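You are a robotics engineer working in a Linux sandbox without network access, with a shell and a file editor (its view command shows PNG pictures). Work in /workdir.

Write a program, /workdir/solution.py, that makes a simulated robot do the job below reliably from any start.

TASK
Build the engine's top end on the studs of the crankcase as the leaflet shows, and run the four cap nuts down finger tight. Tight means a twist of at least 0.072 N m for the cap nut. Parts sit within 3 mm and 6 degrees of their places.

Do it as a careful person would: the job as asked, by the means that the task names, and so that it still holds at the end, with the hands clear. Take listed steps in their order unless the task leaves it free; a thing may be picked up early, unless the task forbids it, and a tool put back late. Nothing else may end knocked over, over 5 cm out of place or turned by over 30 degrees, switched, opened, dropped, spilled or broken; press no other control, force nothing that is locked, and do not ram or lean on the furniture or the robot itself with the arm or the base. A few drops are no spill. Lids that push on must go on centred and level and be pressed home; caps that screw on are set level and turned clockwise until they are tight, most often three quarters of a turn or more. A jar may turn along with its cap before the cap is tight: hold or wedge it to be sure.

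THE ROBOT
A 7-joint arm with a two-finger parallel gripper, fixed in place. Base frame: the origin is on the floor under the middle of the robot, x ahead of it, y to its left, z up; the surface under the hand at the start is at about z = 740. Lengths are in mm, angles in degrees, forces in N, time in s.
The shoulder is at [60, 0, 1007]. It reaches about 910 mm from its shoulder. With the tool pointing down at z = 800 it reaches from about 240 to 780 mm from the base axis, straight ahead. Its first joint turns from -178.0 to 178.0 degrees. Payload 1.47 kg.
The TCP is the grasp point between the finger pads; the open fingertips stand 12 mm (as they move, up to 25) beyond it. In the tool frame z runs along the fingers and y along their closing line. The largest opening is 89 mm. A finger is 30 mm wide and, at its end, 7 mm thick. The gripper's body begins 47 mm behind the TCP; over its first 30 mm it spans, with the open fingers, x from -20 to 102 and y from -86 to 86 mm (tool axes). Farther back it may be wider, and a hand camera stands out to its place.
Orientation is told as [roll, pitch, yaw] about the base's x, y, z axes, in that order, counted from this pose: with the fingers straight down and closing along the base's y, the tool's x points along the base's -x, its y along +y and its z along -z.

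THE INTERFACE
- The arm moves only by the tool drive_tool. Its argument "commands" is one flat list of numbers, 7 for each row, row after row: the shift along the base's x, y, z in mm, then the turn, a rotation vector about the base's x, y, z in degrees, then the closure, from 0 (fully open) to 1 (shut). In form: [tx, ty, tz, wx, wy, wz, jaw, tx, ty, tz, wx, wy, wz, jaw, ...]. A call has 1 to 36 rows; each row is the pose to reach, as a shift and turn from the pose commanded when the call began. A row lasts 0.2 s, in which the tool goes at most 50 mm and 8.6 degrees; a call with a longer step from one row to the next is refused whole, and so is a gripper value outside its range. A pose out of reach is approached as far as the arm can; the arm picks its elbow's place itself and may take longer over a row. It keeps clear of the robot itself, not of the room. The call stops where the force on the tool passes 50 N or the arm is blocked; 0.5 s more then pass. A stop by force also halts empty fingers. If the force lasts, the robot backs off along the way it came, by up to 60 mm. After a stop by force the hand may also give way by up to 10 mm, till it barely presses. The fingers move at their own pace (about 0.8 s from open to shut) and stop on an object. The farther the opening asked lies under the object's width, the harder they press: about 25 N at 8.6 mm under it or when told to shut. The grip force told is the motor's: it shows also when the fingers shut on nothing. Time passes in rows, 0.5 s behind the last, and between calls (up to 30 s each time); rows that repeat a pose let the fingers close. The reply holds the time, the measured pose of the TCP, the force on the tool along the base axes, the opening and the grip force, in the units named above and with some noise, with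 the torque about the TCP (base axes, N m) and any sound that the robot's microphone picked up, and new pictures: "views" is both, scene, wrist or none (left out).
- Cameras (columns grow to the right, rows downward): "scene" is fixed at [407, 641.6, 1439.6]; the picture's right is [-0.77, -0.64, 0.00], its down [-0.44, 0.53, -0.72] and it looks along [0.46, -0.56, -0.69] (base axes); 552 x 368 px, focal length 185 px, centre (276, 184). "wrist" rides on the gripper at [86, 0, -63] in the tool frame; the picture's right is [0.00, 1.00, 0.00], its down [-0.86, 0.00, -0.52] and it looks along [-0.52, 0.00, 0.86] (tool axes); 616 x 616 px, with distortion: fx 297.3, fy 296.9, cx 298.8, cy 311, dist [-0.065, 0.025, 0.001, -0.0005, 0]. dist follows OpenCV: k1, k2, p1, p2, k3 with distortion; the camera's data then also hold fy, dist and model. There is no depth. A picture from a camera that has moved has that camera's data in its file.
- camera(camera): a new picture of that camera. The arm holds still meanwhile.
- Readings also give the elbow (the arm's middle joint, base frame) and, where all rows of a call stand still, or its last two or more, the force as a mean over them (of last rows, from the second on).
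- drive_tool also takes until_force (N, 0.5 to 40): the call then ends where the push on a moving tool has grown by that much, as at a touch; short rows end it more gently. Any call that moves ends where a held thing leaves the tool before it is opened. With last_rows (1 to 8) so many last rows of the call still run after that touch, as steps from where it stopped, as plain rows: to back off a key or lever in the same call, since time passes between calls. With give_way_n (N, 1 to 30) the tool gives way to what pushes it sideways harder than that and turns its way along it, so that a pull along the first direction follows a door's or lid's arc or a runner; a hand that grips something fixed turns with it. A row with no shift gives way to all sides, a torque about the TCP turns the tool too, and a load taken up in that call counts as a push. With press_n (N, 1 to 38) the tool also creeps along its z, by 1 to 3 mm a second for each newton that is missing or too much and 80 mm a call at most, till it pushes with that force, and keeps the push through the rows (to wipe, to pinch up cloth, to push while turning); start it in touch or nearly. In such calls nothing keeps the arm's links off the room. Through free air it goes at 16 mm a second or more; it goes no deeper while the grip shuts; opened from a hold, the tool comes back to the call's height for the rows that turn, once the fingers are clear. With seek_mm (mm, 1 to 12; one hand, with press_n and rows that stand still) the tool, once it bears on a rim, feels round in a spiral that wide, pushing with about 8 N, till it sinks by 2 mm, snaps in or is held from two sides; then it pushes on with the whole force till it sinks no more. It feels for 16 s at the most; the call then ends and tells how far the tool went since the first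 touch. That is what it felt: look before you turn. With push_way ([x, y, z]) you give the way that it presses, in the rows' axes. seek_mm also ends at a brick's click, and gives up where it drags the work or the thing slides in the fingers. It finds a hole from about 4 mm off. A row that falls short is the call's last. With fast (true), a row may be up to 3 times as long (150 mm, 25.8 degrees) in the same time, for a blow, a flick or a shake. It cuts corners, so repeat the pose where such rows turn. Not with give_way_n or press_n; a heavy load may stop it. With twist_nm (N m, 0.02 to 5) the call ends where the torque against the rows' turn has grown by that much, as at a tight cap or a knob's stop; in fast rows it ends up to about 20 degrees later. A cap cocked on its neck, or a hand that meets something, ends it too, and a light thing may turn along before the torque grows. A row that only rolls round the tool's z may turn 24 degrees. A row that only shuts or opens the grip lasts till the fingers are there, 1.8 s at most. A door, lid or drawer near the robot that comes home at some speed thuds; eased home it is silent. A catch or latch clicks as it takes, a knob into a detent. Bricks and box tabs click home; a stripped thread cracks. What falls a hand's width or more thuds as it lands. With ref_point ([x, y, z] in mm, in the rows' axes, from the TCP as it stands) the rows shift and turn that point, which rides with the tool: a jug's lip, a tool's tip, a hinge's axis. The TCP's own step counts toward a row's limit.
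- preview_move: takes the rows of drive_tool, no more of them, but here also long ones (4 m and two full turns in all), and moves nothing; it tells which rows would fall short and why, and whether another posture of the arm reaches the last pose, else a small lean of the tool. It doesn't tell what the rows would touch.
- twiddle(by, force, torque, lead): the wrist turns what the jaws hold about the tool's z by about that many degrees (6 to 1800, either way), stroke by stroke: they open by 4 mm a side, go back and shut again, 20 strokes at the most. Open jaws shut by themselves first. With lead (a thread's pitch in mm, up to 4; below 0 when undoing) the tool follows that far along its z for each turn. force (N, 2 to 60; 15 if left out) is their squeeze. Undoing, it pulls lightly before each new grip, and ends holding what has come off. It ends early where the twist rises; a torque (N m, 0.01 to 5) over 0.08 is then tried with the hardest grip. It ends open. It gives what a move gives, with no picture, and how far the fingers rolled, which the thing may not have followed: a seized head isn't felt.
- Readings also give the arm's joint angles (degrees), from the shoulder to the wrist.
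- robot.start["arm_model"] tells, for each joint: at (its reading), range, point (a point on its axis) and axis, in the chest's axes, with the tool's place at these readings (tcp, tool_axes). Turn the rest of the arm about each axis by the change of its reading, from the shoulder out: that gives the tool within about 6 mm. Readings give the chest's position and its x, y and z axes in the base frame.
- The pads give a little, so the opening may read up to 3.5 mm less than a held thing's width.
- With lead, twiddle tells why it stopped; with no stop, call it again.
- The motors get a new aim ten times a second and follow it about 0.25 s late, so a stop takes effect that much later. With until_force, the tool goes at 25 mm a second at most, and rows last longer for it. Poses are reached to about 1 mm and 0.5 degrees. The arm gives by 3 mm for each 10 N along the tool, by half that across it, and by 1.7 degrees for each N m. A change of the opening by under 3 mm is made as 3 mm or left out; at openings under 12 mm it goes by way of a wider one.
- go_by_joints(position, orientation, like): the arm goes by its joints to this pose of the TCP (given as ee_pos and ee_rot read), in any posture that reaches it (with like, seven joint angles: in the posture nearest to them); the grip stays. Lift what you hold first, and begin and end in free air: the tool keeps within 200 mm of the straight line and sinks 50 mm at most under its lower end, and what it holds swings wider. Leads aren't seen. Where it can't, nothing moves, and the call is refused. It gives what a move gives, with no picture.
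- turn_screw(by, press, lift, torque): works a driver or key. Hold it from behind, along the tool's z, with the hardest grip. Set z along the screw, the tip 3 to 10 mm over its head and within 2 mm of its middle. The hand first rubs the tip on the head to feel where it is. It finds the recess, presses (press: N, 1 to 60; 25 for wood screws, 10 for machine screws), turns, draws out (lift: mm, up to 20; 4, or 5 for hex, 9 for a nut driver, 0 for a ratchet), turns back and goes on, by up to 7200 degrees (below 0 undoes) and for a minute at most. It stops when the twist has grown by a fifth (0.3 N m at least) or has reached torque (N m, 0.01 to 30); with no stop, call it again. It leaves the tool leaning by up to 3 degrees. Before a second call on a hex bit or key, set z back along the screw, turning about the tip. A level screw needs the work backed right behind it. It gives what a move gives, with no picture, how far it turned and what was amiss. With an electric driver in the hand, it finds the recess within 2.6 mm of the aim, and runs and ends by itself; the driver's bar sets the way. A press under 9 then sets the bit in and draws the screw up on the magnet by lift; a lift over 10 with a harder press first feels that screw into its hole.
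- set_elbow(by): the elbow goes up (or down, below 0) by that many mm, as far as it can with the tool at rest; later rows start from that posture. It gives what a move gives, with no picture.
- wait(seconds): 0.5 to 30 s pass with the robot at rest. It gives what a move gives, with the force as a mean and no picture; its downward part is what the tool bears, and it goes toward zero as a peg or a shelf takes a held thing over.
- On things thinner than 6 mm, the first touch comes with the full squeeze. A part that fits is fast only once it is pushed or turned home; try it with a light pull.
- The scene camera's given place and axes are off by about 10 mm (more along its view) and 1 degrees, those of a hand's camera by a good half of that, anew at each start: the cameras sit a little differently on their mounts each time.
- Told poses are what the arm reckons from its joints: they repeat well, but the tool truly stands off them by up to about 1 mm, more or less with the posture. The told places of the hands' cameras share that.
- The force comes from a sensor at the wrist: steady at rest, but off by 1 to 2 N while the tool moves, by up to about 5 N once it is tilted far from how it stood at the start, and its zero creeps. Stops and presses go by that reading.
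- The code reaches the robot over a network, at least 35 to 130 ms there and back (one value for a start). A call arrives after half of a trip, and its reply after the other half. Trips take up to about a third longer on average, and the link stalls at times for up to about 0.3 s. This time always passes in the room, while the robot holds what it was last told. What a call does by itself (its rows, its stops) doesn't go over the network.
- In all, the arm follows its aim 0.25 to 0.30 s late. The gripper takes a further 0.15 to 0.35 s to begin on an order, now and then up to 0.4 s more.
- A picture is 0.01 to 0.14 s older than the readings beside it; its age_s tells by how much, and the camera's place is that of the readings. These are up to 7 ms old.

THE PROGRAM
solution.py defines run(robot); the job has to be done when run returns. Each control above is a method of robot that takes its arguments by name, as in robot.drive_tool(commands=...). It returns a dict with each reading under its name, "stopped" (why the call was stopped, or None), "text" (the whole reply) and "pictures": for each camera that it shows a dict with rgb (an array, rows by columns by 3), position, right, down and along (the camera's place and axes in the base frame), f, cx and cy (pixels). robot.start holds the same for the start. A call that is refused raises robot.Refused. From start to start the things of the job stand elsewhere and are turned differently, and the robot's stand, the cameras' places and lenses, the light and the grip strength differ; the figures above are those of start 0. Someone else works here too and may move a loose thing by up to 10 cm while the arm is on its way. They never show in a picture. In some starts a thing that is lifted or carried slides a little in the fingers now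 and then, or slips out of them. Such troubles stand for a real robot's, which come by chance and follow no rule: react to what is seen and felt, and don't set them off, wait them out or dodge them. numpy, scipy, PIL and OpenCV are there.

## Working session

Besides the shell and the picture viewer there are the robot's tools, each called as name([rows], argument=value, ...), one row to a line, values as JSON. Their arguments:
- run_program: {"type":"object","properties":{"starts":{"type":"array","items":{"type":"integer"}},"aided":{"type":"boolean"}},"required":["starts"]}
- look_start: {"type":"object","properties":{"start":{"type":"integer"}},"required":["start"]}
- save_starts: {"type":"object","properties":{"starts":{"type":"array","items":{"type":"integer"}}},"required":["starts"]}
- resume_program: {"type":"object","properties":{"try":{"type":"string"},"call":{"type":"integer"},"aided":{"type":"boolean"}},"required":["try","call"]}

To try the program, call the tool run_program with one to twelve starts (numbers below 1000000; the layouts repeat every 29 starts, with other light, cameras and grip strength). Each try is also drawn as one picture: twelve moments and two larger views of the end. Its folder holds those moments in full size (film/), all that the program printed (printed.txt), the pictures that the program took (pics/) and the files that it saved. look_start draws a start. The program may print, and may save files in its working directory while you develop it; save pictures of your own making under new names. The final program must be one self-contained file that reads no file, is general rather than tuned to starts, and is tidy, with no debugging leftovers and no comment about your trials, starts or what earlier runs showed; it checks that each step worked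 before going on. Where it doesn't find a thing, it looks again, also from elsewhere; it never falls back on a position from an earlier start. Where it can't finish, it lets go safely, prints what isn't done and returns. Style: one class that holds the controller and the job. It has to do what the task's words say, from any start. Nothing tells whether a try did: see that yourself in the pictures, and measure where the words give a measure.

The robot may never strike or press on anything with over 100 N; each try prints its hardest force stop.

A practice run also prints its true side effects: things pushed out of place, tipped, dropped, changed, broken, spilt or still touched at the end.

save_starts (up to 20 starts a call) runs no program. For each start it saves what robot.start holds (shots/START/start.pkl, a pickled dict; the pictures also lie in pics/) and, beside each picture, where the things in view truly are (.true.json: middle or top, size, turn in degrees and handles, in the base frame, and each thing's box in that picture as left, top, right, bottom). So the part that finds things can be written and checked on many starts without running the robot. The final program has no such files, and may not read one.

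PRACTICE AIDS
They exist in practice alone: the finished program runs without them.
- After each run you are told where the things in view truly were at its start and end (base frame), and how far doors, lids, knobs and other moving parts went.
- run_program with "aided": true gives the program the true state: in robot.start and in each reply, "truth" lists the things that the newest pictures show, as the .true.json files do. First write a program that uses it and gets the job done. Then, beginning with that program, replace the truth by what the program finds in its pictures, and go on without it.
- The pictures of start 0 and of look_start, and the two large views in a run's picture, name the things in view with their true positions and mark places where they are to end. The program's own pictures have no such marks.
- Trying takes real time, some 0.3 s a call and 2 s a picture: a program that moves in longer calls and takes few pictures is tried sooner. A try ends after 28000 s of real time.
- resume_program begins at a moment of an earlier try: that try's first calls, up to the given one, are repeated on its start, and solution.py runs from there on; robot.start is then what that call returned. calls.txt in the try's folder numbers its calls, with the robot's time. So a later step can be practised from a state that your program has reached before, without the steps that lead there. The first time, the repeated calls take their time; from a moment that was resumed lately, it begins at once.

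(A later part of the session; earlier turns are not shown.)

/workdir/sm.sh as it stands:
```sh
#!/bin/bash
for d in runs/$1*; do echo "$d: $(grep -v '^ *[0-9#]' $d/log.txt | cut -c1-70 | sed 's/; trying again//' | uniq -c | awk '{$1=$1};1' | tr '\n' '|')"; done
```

run_program(starts=[203,205,207,208,209,210,211,213,215,217,219])

```text
start 203: the program ran to its end; ended at 2259 s after 938 calls; force stops 0; side effects: none; picture: runs/060_start203/film.png
truly, at the start (base frame, mm): new cylinder barrel middle [326.0, -33.0, 778.0], turned -77.0 degrees; new cylinder head middle [500.0, -31.0, 766.0], turned -102.0 degrees; finned cam cover middle [627.0, -59.0, 752.0], turned -102.0 degrees; base gasket middle [302.0, 451.0, 753.0], turned -91.0 degrees; fire ring gasket middle [414.0, 450.0, 753.0], turned -91.0 degrees; cover gasket middle [526.0, 448.0, 753.0], turned -91.0 degrees; hollow dowel middle [635.0, 160.0, 748.0], turned -62.0 degrees; hollow dowel middle [613.0, 268.0, 748.0], turned 28.0 degrees; hollow dowel middle [267.0, 281.0, 748.0], turned 21.0 degrees; new camshaft middle [493.0, 78.0, 755.0], turned -14.0 degrees; cap nut middle [609.0, 471.0, 748.0], turned 132.0 degrees; cap nut middle [591.0, 211.0, 748.0], turned 117.0 degrees; cap nut middle [586.0, 77.0, 748.0], turned 155.0 degrees; spark plug box middle [365.0, -225.0, 750.0], turned -6.0 degrees
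truly, at the end (base frame, mm): new cylinder barrel middle [480.0, 208.0, 867.0], turned -90.0 degrees; new cylinder head middle [480.0, 208.0, 933.0], turned -90.0 degrees; finned cam cover middle [480.0, 212.0, 972.0], turned -90.0 degrees; cover gasket middle [480.0, 212.0, 959.0], turned -90.0 degrees; cap nut middle [453.0, 172.0, 993.0], turned 21.0 degrees; cap nut middle [507.0, 172.0, 993.0], turned -146.0 degrees; cap nut middle [507.0, 228.0, 993.0], turned -116.0 degrees; cap nut middle [453.0, 228.0, 993.0], turned 145.0 degrees; dowel block middle [330.0, 207.0, 749.0], turned -90.0 degrees; gasket rest middle [414.0, 449.0, 746.0], turned -91.0 degrees
truly, parts that move: brown mailer left front ear turns from 90 (shut) to 0 (open) degrees: -0 at the start, -0 to -0 on the way, -0 at the end; brown mailer left inner wall turns from 90 (shut) to 0 (open) degrees: 0 at the start, 0 to 0 on the way, 0 at the end; brown mailer left wall top turns from 90 (shut) to 0 (open) degrees: 0 at the start, 0 to 0 on the way, 0 at the end; brown mailer left outer wall turns from 90 (shut) to 0 (open) degrees: -0 at the start, -0 to -0 on the way, -0 at the end; brown mailer front wall turns from 90 (shut) to 0 (open) degrees: 0 at the start, 0 to 0 on the way, 0 at the end; brown mailer left lid wing turns from 90 (shut) to 0 (open) degrees: 0 at the start, 0 to 0 on the way, 0 at the end; brown mailer left back ear turns from 90 (shut) to 0 (open) degrees: 0 at the start, 0 to 0 on the way, 0 at the end

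start 205: the program ran to its end; ended at 2154 s after 852 calls; force stops 0; side effects: none; picture: runs/060_start205/film.png
truly, at the start (base frame, mm): new cylinder barrel middle [289.0, 184.0, 778.0], turned 27.0 degrees; new cylinder head middle [427.0, 292.0, 766.0], turned 31.0 degrees; finned cam cover middle [456.0, 451.0, 752.0], turned -33.0 degrees; base gasket middle [-4.0, 555.0, 753.0], turned -41.0 degrees; fire ring gasket middle [70.0, 640.0, 753.0], turned -41.0 degrees; cover gasket middle [143.0, 724.0, 753.0], turned -41.0 degrees; hollow dowel middle [365.0, 614.0, 748.0], turned -75.0 degrees; hollow dowel middle [233.0, 381.0, 748.0], turned -118.0 degrees; hollow dowel middle [321.0, 586.0, 748.0], turned -18.0 degrees; new camshaft middle [354.0, 385.0, 755.0], turned -142.0 degrees; cap nut middle [119.0, 795.0, 748.0], turned -162.0 degrees; cap nut middle [153.0, 542.0, 748.0], turned -63.0 degrees; cap nut middle [-68.0, 600.0, 748.0], turned -170.0 degrees; dowel block middle [158.0, 380.0, 749.0], turned -45.0 degrees
truly, at the end (base frame, mm): new cylinder barrel middle [263.0, 487.0, 867.0], turned -45.0 degrees; new cylinder head middle [263.0, 487.0, 933.0], turned -45.0 degrees; finned cam cover middle [259.0, 490.0, 972.0], turned -45.0 degrees; cover gasket middle [260.0, 490.0, 959.0], turned -45.0 degrees; cap nut middle [268.0, 520.0, 993.0], turned 110.0 degrees; cap nut middle [230.0, 482.0, 993.0], turned -77.0 degrees; cap nut middle [308.0, 480.0, 993.0], turned 127.0 degrees; dowel block middle [158.0, 380.0, 749.0], turned -45.0 degrees; gasket rest middle [70.0, 639.0, 746.0], turned -41.0 degrees
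truly, parts that move: brown mailer left inner wall turns from 90 (shut) to 0 (open) degrees: 0 at the start, 0 to 0 on the way, 0 at the end; brown mailer left wall top turns from 90 (shut) to 0 (open) degrees: 0 at the start, 0 to 0 on the way, 0 at the end

start 207: the program ran to its end; ended at 2511 s after 1092 calls; force stops 0; side effects: none; picture: runs/060_start207/film.png
truly, at the start (base frame, mm): new cylinder barrel middle [376.0, -223.0, 778.0], turned -88.0 degrees; new cylinder head middle [523.0, -256.0, 766.0], turned -176.0 degrees; finned cam cover middle [667.0, -215.0, 752.0], turned -110.0 degrees; base gasket middle [375.0, 316.0, 753.0], turned -100.0 degrees; fire ring gasket middle [494.0, 307.0, 753.0], turned -94.0 degrees; cover gasket middle [605.0, 300.0, 753.0], turned -94.0 degrees; hollow dowel middle [582.0, 201.0, 748.0], turned 82.0 degrees; hollow dowel middle [439.0, 180.0, 748.0], turned -167.0 degrees; hollow dowel middle [686.0, 50.0, 748.0], turned -70.0 degrees; new camshaft middle [441.0, 248.0, 755.0], turned -51.0 degrees; cap nut middle [609.0, 288.0, 746.0], turned -178.0 degrees; cap nut middle [391.0, 394.0, 746.0], turned 123.0 degrees; cap nut middle [315.0, -31.0, 748.0], turned 33.0 degrees; cap nut middle [437.0, 145.0, 746.0], turned -44.0 degrees; gasket rest middle [493.0, 307.0, 746.0], turned -94.0 degrees
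truly, at the end (base frame, mm): new cylinder barrel middle [530.0, 59.0, 867.0], turned -90.0 degrees; new cylinder head middle [530.0, 58.0, 933.0], turned -90.0 degrees; finned cam cover middle [531.0, 63.0, 972.0], turned -90.0 degrees; cap nut middle [503.0, 78.0, 993.0], turned -155.0 degrees; cap nut middle [503.0, 22.0, 993.0], turned -97.0 degrees; cap nut middle [557.0, 22.0, 993.0], turned -156.0 degrees; cap nut middle [557.0, 78.0, 993.0], turned -156.0 degrees; dowel block middle [369.0, -4.0, 749.0], turned -89.0 degrees; top end leaflet middle [855.0, -38.0, 873.0], turned -90.0 degrees; gasket rest middle [493.0, 307.0, 746.0], turned -94.0 degrees
truly, parts that move: brown mailer left inner wall turns from 90 (shut) to 0 (open) degrees: 0 at the start, 0 to 0 on the way, 0 at the end; brown mailer left wall top turns from 90 (shut) to 0 (open) degrees: 0 at the start, 0 to 0 on the way, 0 at the end; brown mailer left back ear turns from 90 (shut) to 0 (open) degrees: 0 at the start, 0 to 0 on the way, 0 at the end; brown mailer left outer wall turns from 90 (shut) to 0 (open) degrees: -0 at the start, -0 to -0 on the way, -0 at the end; brown mailer left lid wing turns from 90 (shut) to 0 (open) degrees: 0 at the start, 0 to 0 on the way, 0 at the end

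start 208: the program ran to its end; ended at 2432 s after 966 calls; force stops 0; side effects: none; picture: runs/060_start208/film.png
truly, at the start (base frame, mm): new cylinder barrel middle [328.0, 78.0, 778.0], turned 14.0 degrees; new cylinder head middle [471.0, 150.0, 766.0], turned 1.0 degrees; finned cam cover middle [602.0, 165.0, 752.0], turned 97.0 degrees; base gasket middle [329.0, 654.0, 753.0], turned -93.0 degrees; fire ring gasket middle [441.0, 647.0, 753.0], turned -93.0 degrees; cover gasket middle [553.0, 641.0, 753.0], turned -93.0 degrees; hollow dowel middle [537.0, 528.0, 748.0], turned -170.0 degrees; hollow dowel middle [259.0, 448.0, 748.0], turned -104.0 degrees; hollow dowel middle [580.0, 310.0, 748.0], turned 6.0 degrees; new camshaft middle [323.0, 621.0, 760.0], turned -103.0 degrees; cap nut middle [418.0, 691.0, 762.0], turned 151.0 degrees; cap nut middle [338.0, 444.0, 760.0], turned -50.0 degrees; cap nut middle [629.0, 505.0, 748.0], turned -34.0 degrees; cap nut middle [454.0, 549.0, 747.0], turned -6.0 degrees
truly, at the end (base frame, mm): new cylinder barrel middle [480.0, 408.0, 867.0], turned -90.0 degrees; new cylinder head middle [480.0, 408.0, 933.0], turned -90.0 degrees; finned cam cover middle [480.0, 413.0, 972.0], turned -90.0 degrees; cover gasket middle [480.0, 413.0, 959.0], turned -90.0 degrees; cap nut middle [507.0, 372.0, 993.0], turned -19.0 degrees; cap nut middle [453.0, 428.0, 993.0], turned -78.0 degrees; cap nut middle [453.0, 372.0, 993.0], turned 122.0 degrees; cap nut middle [507.0, 428.0, 993.0], turned 113.0 degrees; dowel block middle [336.0, 394.0, 749.0], turned -86.0 degrees; gasket rest middle [441.0, 647.0, 746.0], turned -93.0 degrees; top end leaflet middle [804.0, 231.0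, 873.0], turned -88.0 degrees
truly, parts that move: brown mailer left inner wall turns from 90 (shut) to 0 (open) degrees: 0 at the start, 0 to 0 on the way, 0 at the end; brown mailer left wall top turns from 90 (shut) to 0 (open) degrees: 0 at the start, 0 to 0 on the way, 0 at the end; brown mailer left outer wall turns from 90 (shut) to 0 (open) degrees: -0 at the start, -0 to -0 on the way, -0 at the end; brown mailer left front ear turns from 90 (shut) to 0 (open) degrees: -0 at the start, -0 to -0 on the way, -0 at the end; brown mailer left lid wing turns from 90 (shut) to 0 (open) degrees: 0 at the start, 0 to 0 on the way, 0 at the end; brown mailer left back ear turns from 90 (shut) to 0 (open) degrees: 0 at the start, 0 to 0 on the way, 0 at the end

start 209: the program ran to its end; ended at 2213 s after 885 calls; force stops 0; side effects: none; picture: runs/060_start209/film.png
truly, at the start (base frame, mm): new cylinder barrel middle [361.0, -668.0, 778.0], turned -18.0 degrees; new cylinder head middle [588.0, -496.0, 766.0], turned 111.0 degrees; finned cam cover middle [554.0, -647.0, 752.0], turned 56.0 degrees; base gasket middle [315.0, -102.0, 753.0], turned -92.0 degrees; fire ring gasket middle [427.0, -106.0, 753.0], turned -92.0 degrees; cover gasket middle [539.0, -109.0, 753.0], turned -92.0 degrees; hollow dowel middle [516.0, -219.0, 748.0], turned 50.0 degrees; hollow dowel middle [443.0, -210.0, 748.0], turned 82.0 degrees; hollow dowel middle [622.0, -126.0, 748.0], turned -103.0 degrees; hollow dowel middle [378.0, -580.0, 748.0], turned 1.0 degrees; new camshaft middle [427.0, -461.0, 759.0], turned -115.0 degrees; cap nut middle [600.0, -354.0, 748.0], turned -128.0 degrees; cap nut middle [257.0, -127.0, 746.0], turned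 166.0 degrees; cap nut middle [586.0, -210.0, 748.0], turned -47.0 degrees; cap nut middle [640.0, -348.0, 748.0], turned -44.0 degrees; dowel block middle [330.0, -343.0, 749.0], turned -90.0 degrees
truly, at the end (base frame, mm): new cylinder barrel middle [480.0, -342.0, 867.0], turned -91.0 degrees; new cylinder head middle [480.0, -341.0, 933.0], turned -90.0 degrees; finned cam cover middle [480.0, -337.0, 972.0], turned -90.0 degrees; cap nut middle [453.0, -378.0, 993.0], turned -24.0 degrees; cap nut middle [507.0, -322.0, 993.0], turned -63.0 degrees; cap nut middle [507.0, -378.0, 993.0], turned -114.0 degrees; cap nut middle [453.0, -322.0, 993.0], turned -92.0 degrees; dowel block middle [330.0, -343.0, 749.0], turned -90.0 degrees; top end leaflet middle [799.0, -428.0, 873.0], turned -89.0 degrees; gasket rest middle [427.0, -106.0, 746.0], turned -92.0 degrees
truly, parts that move: brown mailer left inner wall turns from 90 (shut) to 0 (open) degrees: 0 at the start, 0 to 0 on the way, 0 at the end; brown mailer left wall top turns from 90 (shut) to 0 (open) degrees: 0 at the start, 0 to 0 on the way, 0 at the end; brown mailer left outer wall turns from 90 (shut) to 0 (open) degrees: -0 at the start, -0 to -0 on the way, -0 at the end; brown mailer left front ear turns from 90 (shut) to 0 (open) degrees: -0 at the start, -0 to -0 on the way, -0 at the end; brown mailer left back ear turns from 90 (shut) to 0 (open) degrees: 0 at the start, 0 to 0 on the way, 0 at the end; brown mailer left lid wing turns from 90 (shut) to 0 (open) degrees: 0 at the start, 0 to 0 on the way, 0 at the end

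start 210: the program ran to its end; ended at 2182 s after 886 calls; force stops 0; side effects: none; picture: runs/060_start210/film.png
truly, at the start (base frame, mm): new cylinder barrel middle [403.0, -205.0, 778.0], turned 65.0 degrees; new cylinder head middle [581.0, -143.0, 766.0], turned -157.0 degrees; finned cam cover middle [591.0, -7.0, 752.0], turned 93.0 degrees; base gasket middle [323.0, 351.0, 753.0], turned -90.0 degrees; fire ring gasket middle [435.0, 351.0, 753.0], turned -90.0 degrees; cover gasket middle [547.0, 351.0, 753.0], turned -90.0 degrees; hollow dowel middle [403.0, 251.0, 748.0], turned 136.0 degrees; hollow dowel middle [634.0, 335.0, 748.0], turned -144.0 degrees; hollow dowel middle [360.0, 245.0, 748.0], turned -19.0 degrees; hollow dowel middle [606.0, 67.0, 748.0], turned 31.0 degrees; new camshaft middle [396.0, -116.0, 755.0], turned -142.0 degrees; cap nut middle [552.0, 355.0, 748.0], turned 163.0 degrees; cap nut middle [404.0, 305.0, 762.0], turned -81.0 degrees; cap nut middle [592.0, 167.0, 748.0], turned 48.0 degrees
truly, at the end (base frame, mm): new cylinder barrel middle [480.0, 108.0, 867.0], turned -90.0 degrees; new cylinder head middle [481.0, 108.0, 933.0], turned -90.0 degrees; finned cam cover middle [481.0, 112.0, 972.0], turned -90.0 degrees; cover gasket middle [480.0, 113.0, 959.0], turned -90.0 degrees; cap nut middle [507.0, 128.0, 993.0], turned 33.0 degrees; cap nut middle [453.0, 128.0, 993.0], turned -52.0 degrees; dowel block middle [318.0, 69.0, 749.0], turned -87.0 degrees; gasket rest middle [435.0, 350.0, 746.0], turned -90.0 degrees; top end leaflet middle [782.0, -125.0, 873.0], turned -92.0 degrees
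truly, parts that move: brown mailer left front ear turns from 90 (shut) to 0 (open) degrees: -0 at the start, -0 to -0 on the way, -0 at the end; brown mailer left inner wall turns from 90 (shut) to 0 (open) degrees: 0 at the start, 0 to 0 on the way, 0 at the end; brown mailer left wall top turns from 90 (shut) to 0 (open) degrees: 0 at the start, 0 to 0 on the way, 0 at the end; brown mailer left outer wall turns from 90 (shut) to 0 (open) degrees: -0 at the start, -0 to -0 on the way, -0 at the end; brown mailer left back ear turns from 90 (shut) to 0 (open) degrees: 0 at the start, 0 to 0 on the way, 0 at the end; brown mailer left lid wing turns from 90 (shut) to 0 (open) degrees: 0 at the start, 0 to 0 on the way, 0 at the end

start 211: the program ran to its end; ended at 2472 s after 1034 calls; force stops 0; side effects: none; picture: runs/060_start211/film.png
truly, at the start (base frame, mm): new cylinder barrel middle [403.0, -239.0, 778.0], turned 5.0 degrees; new cylinder head middle [519.0, -117.0, 766.0], turned -171.0 degrees; finned cam cover middle [623.0, -265.0, 752.0], turned 82.0 degrees; base gasket middle [377.0, 306.0, 753.0], turned -89.0 degrees; fire ring gasket middle [489.0, 309.0, 753.0], turned -89.0 degrees; cover gasket middle [601.0, 311.0, 753.0], turned -89.0 degrees; hollow dowel middle [685.0, 93.0, 748.0], turned 121.0 degrees; hollow dowel middle [657.0, -82.0, 748.0], turned -104.0 degrees; hollow dowel middle [692.0, -48.0, 748.0], turned -45.0 degrees; hollow dowel middle [509.0, 193.0, 748.0], turned -124.0 degrees; new camshaft middle [333.0, 93.0, 761.0], turned 38.0 degrees; cap nut middle [436.0, -59.0, 746.0], turned -177.0 degrees; cap nut middle [650.0, 239.0, 746.0], turned -74.0 degrees; cap nut middle [487.0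, 356.0, 762.0], turned 104.0 degrees; cap nut middle [573.0, 179.0, 748.0], turned -168.0 degrees
truly, at the end (base frame, mm): new cylinder barrel middle [530.0, 59.0, 867.0], turned -90.0 degrees; new cylinder head middle [530.0, 58.0, 933.0], turned -90.0 degrees; finned cam cover middle [529.0, 63.0, 972.0], turned -90.0 degrees; cover gasket middle [530.0, 62.0, 959.0], turned -90.0 degrees; cap nut middle [557.0, 78.0, 993.0], turned -118.0 degrees; cap nut middle [503.0, 22.0, 993.0], turned -37.0 degrees; cap nut middle [557.0, 22.0, 993.0], turned -91.0 degrees; cap nut middle [503.0, 78.0, 993.0], turned -89.0 degrees; dowel block middle [378.0, 32.0, 749.0], turned -96.0 degrees; gasket rest middle [489.0, 308.0, 746.0], turned -89.0 degrees; top end leaflet middle [842.0, -96.0, 873.0], turned -96.0 degrees
truly, parts that move: brown mailer left inner wall turns from 90 (shut) to 0 (open) degrees: 0 at the start, 0 to 0 on the way, 0 at the end; brown mailer left wall top turns from 90 (shut) to 0 (open) degrees: 0 at the start, 0 to 0 on the way, 0 at the end; brown mailer left outer wall turns from 90 (shut) to 0 (open) degrees: -0 at the start, -0 to -0 on the way, -0 at the end; brown mailer left front ear turns from 90 (shut) to 0 (open) degrees: -0 at the start, -0 to -0 on the way, -0 at the end; brown mailer left back ear turns from 90 (shut) to 0 (open) degrees: 0 at the start, 0 to 0 on the way, 0 at the end; brown mailer left lid wing turns from 90 (shut) to 0 (open) degrees: 0 at the start, 0 to 0 on the way, 0 at the end

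start 213: the program ran to its end; ended at 2719 s after 1076 calls; force stops 0; side effects: none; picture: runs/060_start213/film.png
truly, at the start (base frame, mm): new cylinder barrel middle [502.0, 76.0, 778.0], turned 162.0 degrees; new cylinder head middle [639.0, 150.0, 766.0], turned 144.0 degrees; finned cam cover middle [627.0, 332.0, 752.0], turned -61.0 degrees; base gasket middle [114.0, 417.0, 753.0], turned -49.0 degrees; fire ring gasket middle [198.0, 491.0, 753.0], turned -49.0 degrees; cover gasket middle [282.0, 565.0, 753.0], turned -49.0 degrees; hollow dowel middle [425.0, 564.0, 748.0], turned -113.0 degrees; hollow dowel middle [377.0, 618.0, 748.0], turned 44.0 degrees; hollow dowel middle [519.0, 203.0, 748.0], turned -73.0 degrees; new camshaft middle [158.0, 269.0, 755.0], turned 126.0 degrees; cap nut middle [265.0, 542.0, 762.0], turned -165.0 degrees; cap nut middle [181.0, 396.0, 752.0], turned -99.0 degrees; cap nut middle [140.0, 472.0, 748.0], turned 34.0 degrees; cap nut middle [365.0, 259.0, 748.0], turned 72.0 degrees
truly, at the end (base frame, mm): new cylinder barrel middle [404.0, 345.0, 867.0], turned -45.0 degrees; new cylinder head middle [405.0, 345.0, 933.0], turned -45.0 degrees; finned cam cover middle [402.0, 349.0, 972.0], turned -45.0 degrees; cover gasket middle [402.0, 347.0, 959.0], turned -47.0 degrees; cap nut middle [449.0, 339.0, 993.0], turned -171.0 degrees; cap nut middle [409.0, 378.0, 993.0], turned -59.0 degrees; cap nut middle [371.0, 340.0, 993.0], turned 18.0 degrees; cap nut middle [411.0, 301.0, 993.0], turned -133.0 degrees; dowel block middle [278.0, 230.0, 749.0], turned -47.0 degrees; gasket rest middle [198.0, 491.0, 746.0], turned -49.0 degrees
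truly, parts that move: brown mailer left inner wall turns from 90 (shut) to 0 (open) degrees: 0 at the start, 0 to 0 on the way, 0 at the end; brown mailer left wall top turns from 90 (shut) to 0 (open) degrees: 0 at the start, 0 to 0 on the way, 0 at the end; brown mailer left outer wall turns from 90 (shut) to 0 (open) degrees: -0 at the start, -0 to -0 on the way, -0 at the end; brown mailer left front ear turns from 90 (shut) to 0 (open) degrees: -0 at the start, -0 to -0 on the way, -0 at the end; brown mailer left back ear turns from 90 (shut) to 0 (open) degrees: 0 at the start, 0 to 0 on the way, 0 at the end; brown mailer left lid wing turns from 90 (shut) to 0 (open) degrees: 0 at the start, 0 to 0 on the way, 0 at the end

start 215: the program ran to its end; ended at 2408 s after 966 calls; force stops 0; side effects: none; picture: runs/060_start215/film.png
truly, at the start (base frame, mm): new cylinder barrel middle [734.0, -267.0, 778.0], turned 53.0 degrees; new cylinder head middle [796.0, -115.0, 766.0], turned 94.0 degrees; finned cam cover middle [855.0, 58.0, 752.0], turned 132.0 degrees; base gasket middle [362.0, 146.0, 753.0], turned -44.0 degrees; fire ring gasket middle [441.0, 226.0, 753.0], turned -44.0 degrees; cover gasket middle [519.0, 306.0, 753.0], turned -44.0 degrees; hollow dowel middle [617.0, -54.0, 748.0], turned -128.0 degrees; hollow dowel middle [721.0, 121.0, 748.0], turned 101.0 degrees; hollow dowel middle [294.0, 89.0, 748.0], turned 140.0 degrees; hollow dowel middle [492.0, 128.0, 748.0], turned 102.0 degrees; new camshaft middle [645.0, -177.0, 755.0], turned -47.0 degrees; cap nut middle [494.0, 318.0, 746.0], turned -163.0 degrees; cap nut middle [679.0, 165.0, 748.0], turned 63.0 degrees; cap nut middle [559.0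, -179.0, 748.0], turned -27.0 degrees; cap nut middle [614.0, -112.0, 760.0], turned -107.0 degrees
truly, at the end (base frame, mm): new cylinder barrel middle [616.0, 63.0, 867.0], turned -45.0 degrees; new cylinder head middle [617.0, 62.0, 933.0], turned -45.0 degrees; finned cam cover middle [613.0, 66.0, 972.0], turned -45.0 degrees; cover gasket middle [613.0, 65.0, 959.0], turned -45.0 degrees; cap nut middle [622.0, 95.0, 993.0], turned -96.0 degrees; cap nut middle [583.0, 57.0, 993.0], turned -150.0 degrees; cap nut middle [661.0, 56.0, 993.0], turned -93.0 degrees; cap nut middle [623.0, 18.0, 993.0], turned -22.0 degrees; dowel block middle [511.0, -45.0, 749.0], turned -45.0 degrees; gasket rest middle [441.0, 225.0, 746.0], turned -44.0 degrees
truly, parts that move: brown mailer left inner wall turns from 90 (shut) to 0 (open) degrees: 0 at the start, 0 to 0 on the way, 0 at the end; brown mailer left wall top turns from 90 (shut) to 0 (open) degrees: 0 at the start, 0 to 0 on the way, 0 at the end; brown mailer left outer wall turns from 90 (shut) to 0 (open) degrees: -0 at the start, -0 to -0 on the way, -0 at the end

start 217: the program ran to its end; ended at 2507 s after 1022 calls; force stops 0; side effects: none; picture: runs/060_start217/film.png
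truly, at the start (base frame, mm): new cylinder barrel middle [347.0, 169.0, 778.0], turned 9.0 degrees; new cylinder head middle [582.0, 135.0, 766.0], turned 20.0 degrees; finned cam cover middle [659.0, 296.0, 752.0], turned -79.0 degrees; base gasket middle [335.0, 655.0, 753.0], turned -90.0 degrees; fire ring gasket middle [447.0, 654.0, 753.0], turned -90.0 degrees; cover gasket middle [559.0, 653.0, 753.0], turned -90.0 degrees; hollow dowel middle [442.0, 552.0, 748.0], turned 56.0 degrees; hollow dowel middle [585.0, 470.0, 748.0], turned -123.0 degrees; hollow dowel middle [512.0, 237.0, 748.0], turned -42.0 degrees; hollow dowel middle [394.0, 268.0, 748.0], turned 75.0 degrees; new camshaft middle [306.0, 318.0, 767.0], turned -98.0 degrees; cap nut middle [557.0, 668.0, 746.0], turned -164.0 degrees; cap nut middle [360.0, 249.0, 746.0], turned -87.0 degrees; cap nut middle [431.0, 284.0, 748.0], turned -90.0 degrees; cap nut middle [295.0, 591.0, 748.0], turned -163.0 degrees
truly, at the end (base frame, mm): new cylinder barrel middle [480.0, 408.0, 867.0], turned -90.0 degrees; new cylinder head middle [480.0, 409.0, 933.0], turned -90.0 degrees; finned cam cover middle [481.0, 413.0, 972.0], turned -90.0 degrees; cover gasket middle [481.0, 413.0, 959.0], turned -90.0 degrees; cap nut middle [453.0, 372.0, 993.0], turned -142.0 degrees; cap nut middle [507.0, 428.0, 993.0], turned 129.0 degrees; cap nut middle [507.0, 372.0, 993.0], turned 45.0 degrees; cap nut middle [453.0, 428.0, 993.0], turned 70.0 degrees; dowel block middle [330.0, 409.0, 749.0], turned -90.0 degrees; gasket rest middle [447.0, 653.0, 746.0], turned -90.0 degrees
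truly, parts that move: brown mailer left inner wall turns from 90 (shut) to 0 (open) degrees: 0 at the start, 0 to 0 on the way, 0 at the end; brown mailer left lid wing turns from 90 (shut) to 0 (open) degrees: 0 at the start, 0 to 0 on the way, 0 at the end; brown mailer left wall top turns from 90 (shut) to 0 (open) degrees: 0 at the start, 0 to 0 on the way, 0 at the end

start 219: the program ran to its end; ended at 1439 s after 601 calls; force stops 0; side effects: none; picture: runs/060_start219/film.png
truly, at the start (base frame, mm): new cylinder barrel middle [394.0, -178.0, 778.0], turned -107.0 degrees; new cylinder head middle [527.0, -153.0, 766.0], turned -77.0 degrees; finned cam cover middle [647.0, -94.0, 752.0], turned 79.0 degrees; base gasket middle [351.0, 316.0, 753.0], turned -91.0 degrees; fire ring gasket middle [463.0, 313.0, 753.0], turned -91.0 degrees; cover gasket middle [577.0, 311.0, 753.0], turned -92.0 degrees; hollow dowel middle [312.0, 181.0, 748.0], turned -146.0 degrees; hollow dowel middle [652.0, 52.0, 748.0], turned 88.0 degrees; new camshaft middle [497.0, 207.0, 755.0], turned -137.0 degrees; cap nut middle [582.0, 312.0, 746.0], turned 41.0 degrees; cap nut middle [373.0, 60.0, 760.0], turned 150.0 degrees; cap nut middle [330.0, 255.0, 760.0], turned 140.0 degrees; cap nut middle [391.0, -274.0, 748.0], turned 53.0 degrees; spark plug box middle [415.0, -375.0, 750.0], turned -6.0 degrees; dowel block middle [380.0, 57.0, 749.0], turned -90.0 degrees
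truly, at the end (base frame, mm): new cylinder barrel middle [530.0, 58.0, 879.0], turned -90.0 degrees; new cylinder head middle [527.0, -153.0, 766.0], turned -77.0 degrees; finned cam cover middle [647.0, -94.0, 752.0], turned 79.0 degrees; base gasket middle [530.0, 62.0, 841.0], turned -90.0 degrees; fire ring gasket middle [463.0, 313.0, 753.0], turned -91.0 degrees; cover gasket middle [577.0, 311.0, 753.0], turned -92.0 degrees; hollow dowel middle [312.0, 181.0, 748.0], turned -146.0 degrees; new camshaft middle [497.0, 207.0, 755.0], turned -137.0 degrees; cap nut middle [582.0, 312.0, 746.0], turned 41.0 degrees; cap nut middle [373.0, 60.0, 760.0], turned 150.0 degrees; cap nut middle [483.0, -293.0, 748.0], turned -29.0 degrees; cap nut middle [391.0, -274.0, 748.0], turned 53.0 degrees; spark plug box middle [415.0, -375.0, 750.0], turned -6.0 degrees; dowel block middle [380.0, 57.0, 749.0], turned -90.0 degrees; piston ring box middle [530.0, -375.0, 748.0], turned -86.0 degrees; chain link box middle [625.0, -375.0, 748.0], turned -96.0 degrees
truly, parts that move: brown mailer left inner wall turns from 90 (shut) to 0 (open) degrees: 0 at the start, 0 to 0 on the way, 0 at the end; brown mailer left outer wall turns from 90 (shut) to 0 (open) degrees: -0 at the start, -0 to -0 on the way, -0 at the end; brown mailer left back ear turns from 90 (shut) to 0 (open) degrees: 0 at the start, 0 to 0 on the way, 0 at the end; brown mailer left wall top turns from 90 (shut) to 0 (open) degrees: 0 at the start, 0 to 0 on the way, 0 at the end; brown mailer left lid wing turns from 90 (shut) to 0 (open) degrees: 0 at the start, 0 to 0 on the way, 0 at the end
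```

```bash
cd /workdir; ./sm.sh 060; grep -v "^ *#" runs/060_start219/log.txt | cut -c1-170 | tail -70
```

```text
runs/060_start203: 2 the cover has left the fingers|1 the cap nut has left the fingers|1 The top end is built and its four cap nuts are tight.|1 real 2493 cpu 173 MB 304|
runs/060_start205: 1 the base gasket has stuck over its seat|1 The top end is built and its four cap nuts are tight.|1 real 2440 cpu 142 MB 304|
runs/060_start207: 1 the head has stuck over its seat|1 The top end is built and its four cap nuts are tight.|1 real 2796 cpu 192 MB 307|
runs/060_start208: 1 the camshaft may have been moved|1 The top end is built and its four cap nuts are tight.|1 real 2586 cpu 175 MB 333|
runs/060_start209: 1 The top end is built and its four cap nuts are tight.|1 real 2541 cpu 147 MB 310|
runs/060_start210: 1 The top end is built and its four cap nuts are tight.|1 real 2452 cpu 150 MB 307|
runs/060_start211: 1 the fire ring gasket has left the fingers|1 the cap nut has left the fingers|1 The top end is built and its four cap nuts are tight.|1 real 2798 cpu 202 MB 365|
runs/060_start213: 1 the dowel has left the fingers|1 the dowel is not where it was seen|3 the cap nut has left the fingers|1 The top end is built and its four cap nuts are tight.|1 real 2966 cpu 277 MB 358|
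runs/060_start215: 1 the fire ring gasket has stuck over its seat|1 The top end is built and its four cap nuts are tight.|1 real 2719 cpu 169 MB 307|
runs/060_start217: 2 the dowel has stuck over its seat|1 The top end is built and its four cap nuts are tight.|1 real 2666 cpu 153 MB 309|
runs/060_start219: 1 the barrel has stuck over its seat|13 the barrel can't be got at|1 Stopped: the barrel can't be got at. Not fitted: barrel, dowel, dowel,|1 real 1696 cpu 377 MB 393|
 233   inspect [0. 0. 0.] [0. 0. 0.] 
 243   lowered to -0.4 [-0.1  0.   0.2]
 258   fitted 1.01 [ 0.  0. -1.] tilt 0.0
 258   examined True 
 258 == base gasket #132 real 499
 267   locate base gasket [-256, -173, 13] r420 moved 0.5 
 274   locate cap nut [-208, -194, 12] r372 moved 4.8 
 274   take cap nut lean -0 roll 0 open 26 cost 7.0 PARK 
 285   confirm 0.82 [0.2 0.  0.5] 
 294   held w11.9
 321   parked cap nut [340, -40, 0] r515
 342   locate base gasket [-257, -173, 13] r421 moved 0.3 
 342   take base gasket lean 35 roll 0 open 84 cost 3.6 seat 
 355   confirm 0.78 [-0.  -0.3  0.2] 
 366   held w73.9
 372   inspect [0. 0. 0.] [0. 0. 0.] 
 385   lowered to +0.7 [-0.1  1.9  1.5]
 406   fitted 0.63 [ 0.7 -0.1  0.4] tilt 0.3
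 406   examined True 
 406 == barrel #222 real 652
 414   locate barrel [233, -132, 77] r380 moved 0.5 
 414   take barrel lean -0 roll 0 open 37 cost 3.6 seat 
 427   confirm 1.00 [-0.5  0.1 -0.2] 
 436   held w25.5
 442   inspect [-0.3  0.5  0.5] [ 0.1  0.3 -0.7] 
 455   lowered to -0.4 [ 0.1  0.3 -6.6]
 471   fitted 0.90 [ 0.4  0.2 11.4] tilt 1.1
 471   examined False 
the barrel has stuck over its seat; trying again
 471   SHAKE
the barrel can't be got at; trying again
 524 stock bl0.96 bk0.94 rk0.71 hd0.96 cr0.95 ft0.86 ct0.82 ct0.65 ct0.92 ct0.91 ct0.86 ct0.70 dl0.68 dl0.65
 524   SHAKE
the barrel can't be got at; trying again
 606 stock bl0.96 bk0.99 rk0.84 hd0.98 cr0.91 ft0.88 ct0.87 ct0.59 ct0.90 ct0.91 ct0.89 ct0.80 dl0.71
 648 stock bl0.96 bk0.98 rk0.84 hd0.98 cr0.98 ft0.88 ct0.90 ct0.59 ct0.90 ct0.91 ct0.89 ct0.82 dl0.70 dl0.62
 648   SHAKE
the barrel can't be got at; trying again
 730 stock bl0.96 bk0.99 rk0.74 hd0.97 cr0.96 ft0.86 ct0.83 ct0.64 ct0.93 ct0.92 ct0.79 ct0.78 dl0.67 dl0.66
 730   SHAKE
the barrel can't be got at; trying again
 812 stock bl0.96 bk0.99 rk0.67 hd0.98 cr0.95 ft0.90 ct0.87 ct0.61 ct0.92 ct0.91 ct0.88 ct0.79 dl0.67 dl0.58
 812   SHAKE
the barrel can't be got at; trying again
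 895 stock bl0.96 bk0.98 rk0.72 hd0.99 cr0.92 ft0.88 ct0.83 ct0.68 ct0.93 ct0.92 ct0.89 ct0.78 dl0.72 dl0.65
 895   SHAKE
the barrel can't be got at; trying again
 978 stock bl0.96 bk0.97 rk0.80 hd0.97 cr0.95 ft0.90 ct0.83 ct0.65 ct0.90 ct0.90 ct0.81 ct0.76 dl0.72 dl0.68
 978   SHAKE
the barrel can't be got at; trying again
1055 stock bl0.96 bk0.97 rk0.76 hd0.98 cr0.98 ft0.88 ct0.85 ct0.68 ct0.92 ct0.91 ct0.84 ct0.76 dl0.74 dl0.67
1055   SHAKE
the barrel can't be got at; trying again
1131 stock bl0.96 bk0.99 rk0.80 hd0.98 cr0.89 ft0.91 ct0.86 ct0.63 ct0.91 ct0.87 ct0.87 ct0.78 dl0.77 dl0.59
1131   SHAKE
the barrel can't be got at; trying again
1203 stock bl0.96 bk0.82 rk0.69 hd0.97 cr0.93 ft0.77 ct0.82 ct0.63 ct0.92 ct0.92 ct0.84 ct0.77 dl0.74 dl0.61
1203   SHAKE
the barrel can't be got at; trying again
1281 stock bl0.96 bk0.99 rk0.76 hd0.98 cr0.92 ft0.88 ct0.85 ct0.59 ct0.90 ct0.90 ct0.88 ct0.79 dl0.71 dl0.56
1281   SHAKE
the barrel can't be got at; trying again
1356 stock bl0.96 bk0.96 rk0.76 hd0.96 cr0.95 ft0.89 ct0.83 ct0.60 ct0.92 ct0.91 ct0.83 ct0.78 dl0.71 dl0.70
1356   SHAKE
the barrel can't be got at; trying again
1439 stock bl0.96 bk0.99 rk0.68 hd0.98 cr0.96 ft0.90 ct0.88 ct0.61 ct0.91 ct0.91 ct0.88 ct0.74 dl0.66 dl0.66
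1439   SHAKE
the barrel can't be got at; trying again
Stopped: the barrel can't be got at. Not fitted: barrel, dowel, dowel, fire ring gasket, head, camshaft, cover gasket, cover, cap nut, cap nut, cap nut, cap nut.
real 1696 cpu 377 MB 393
```

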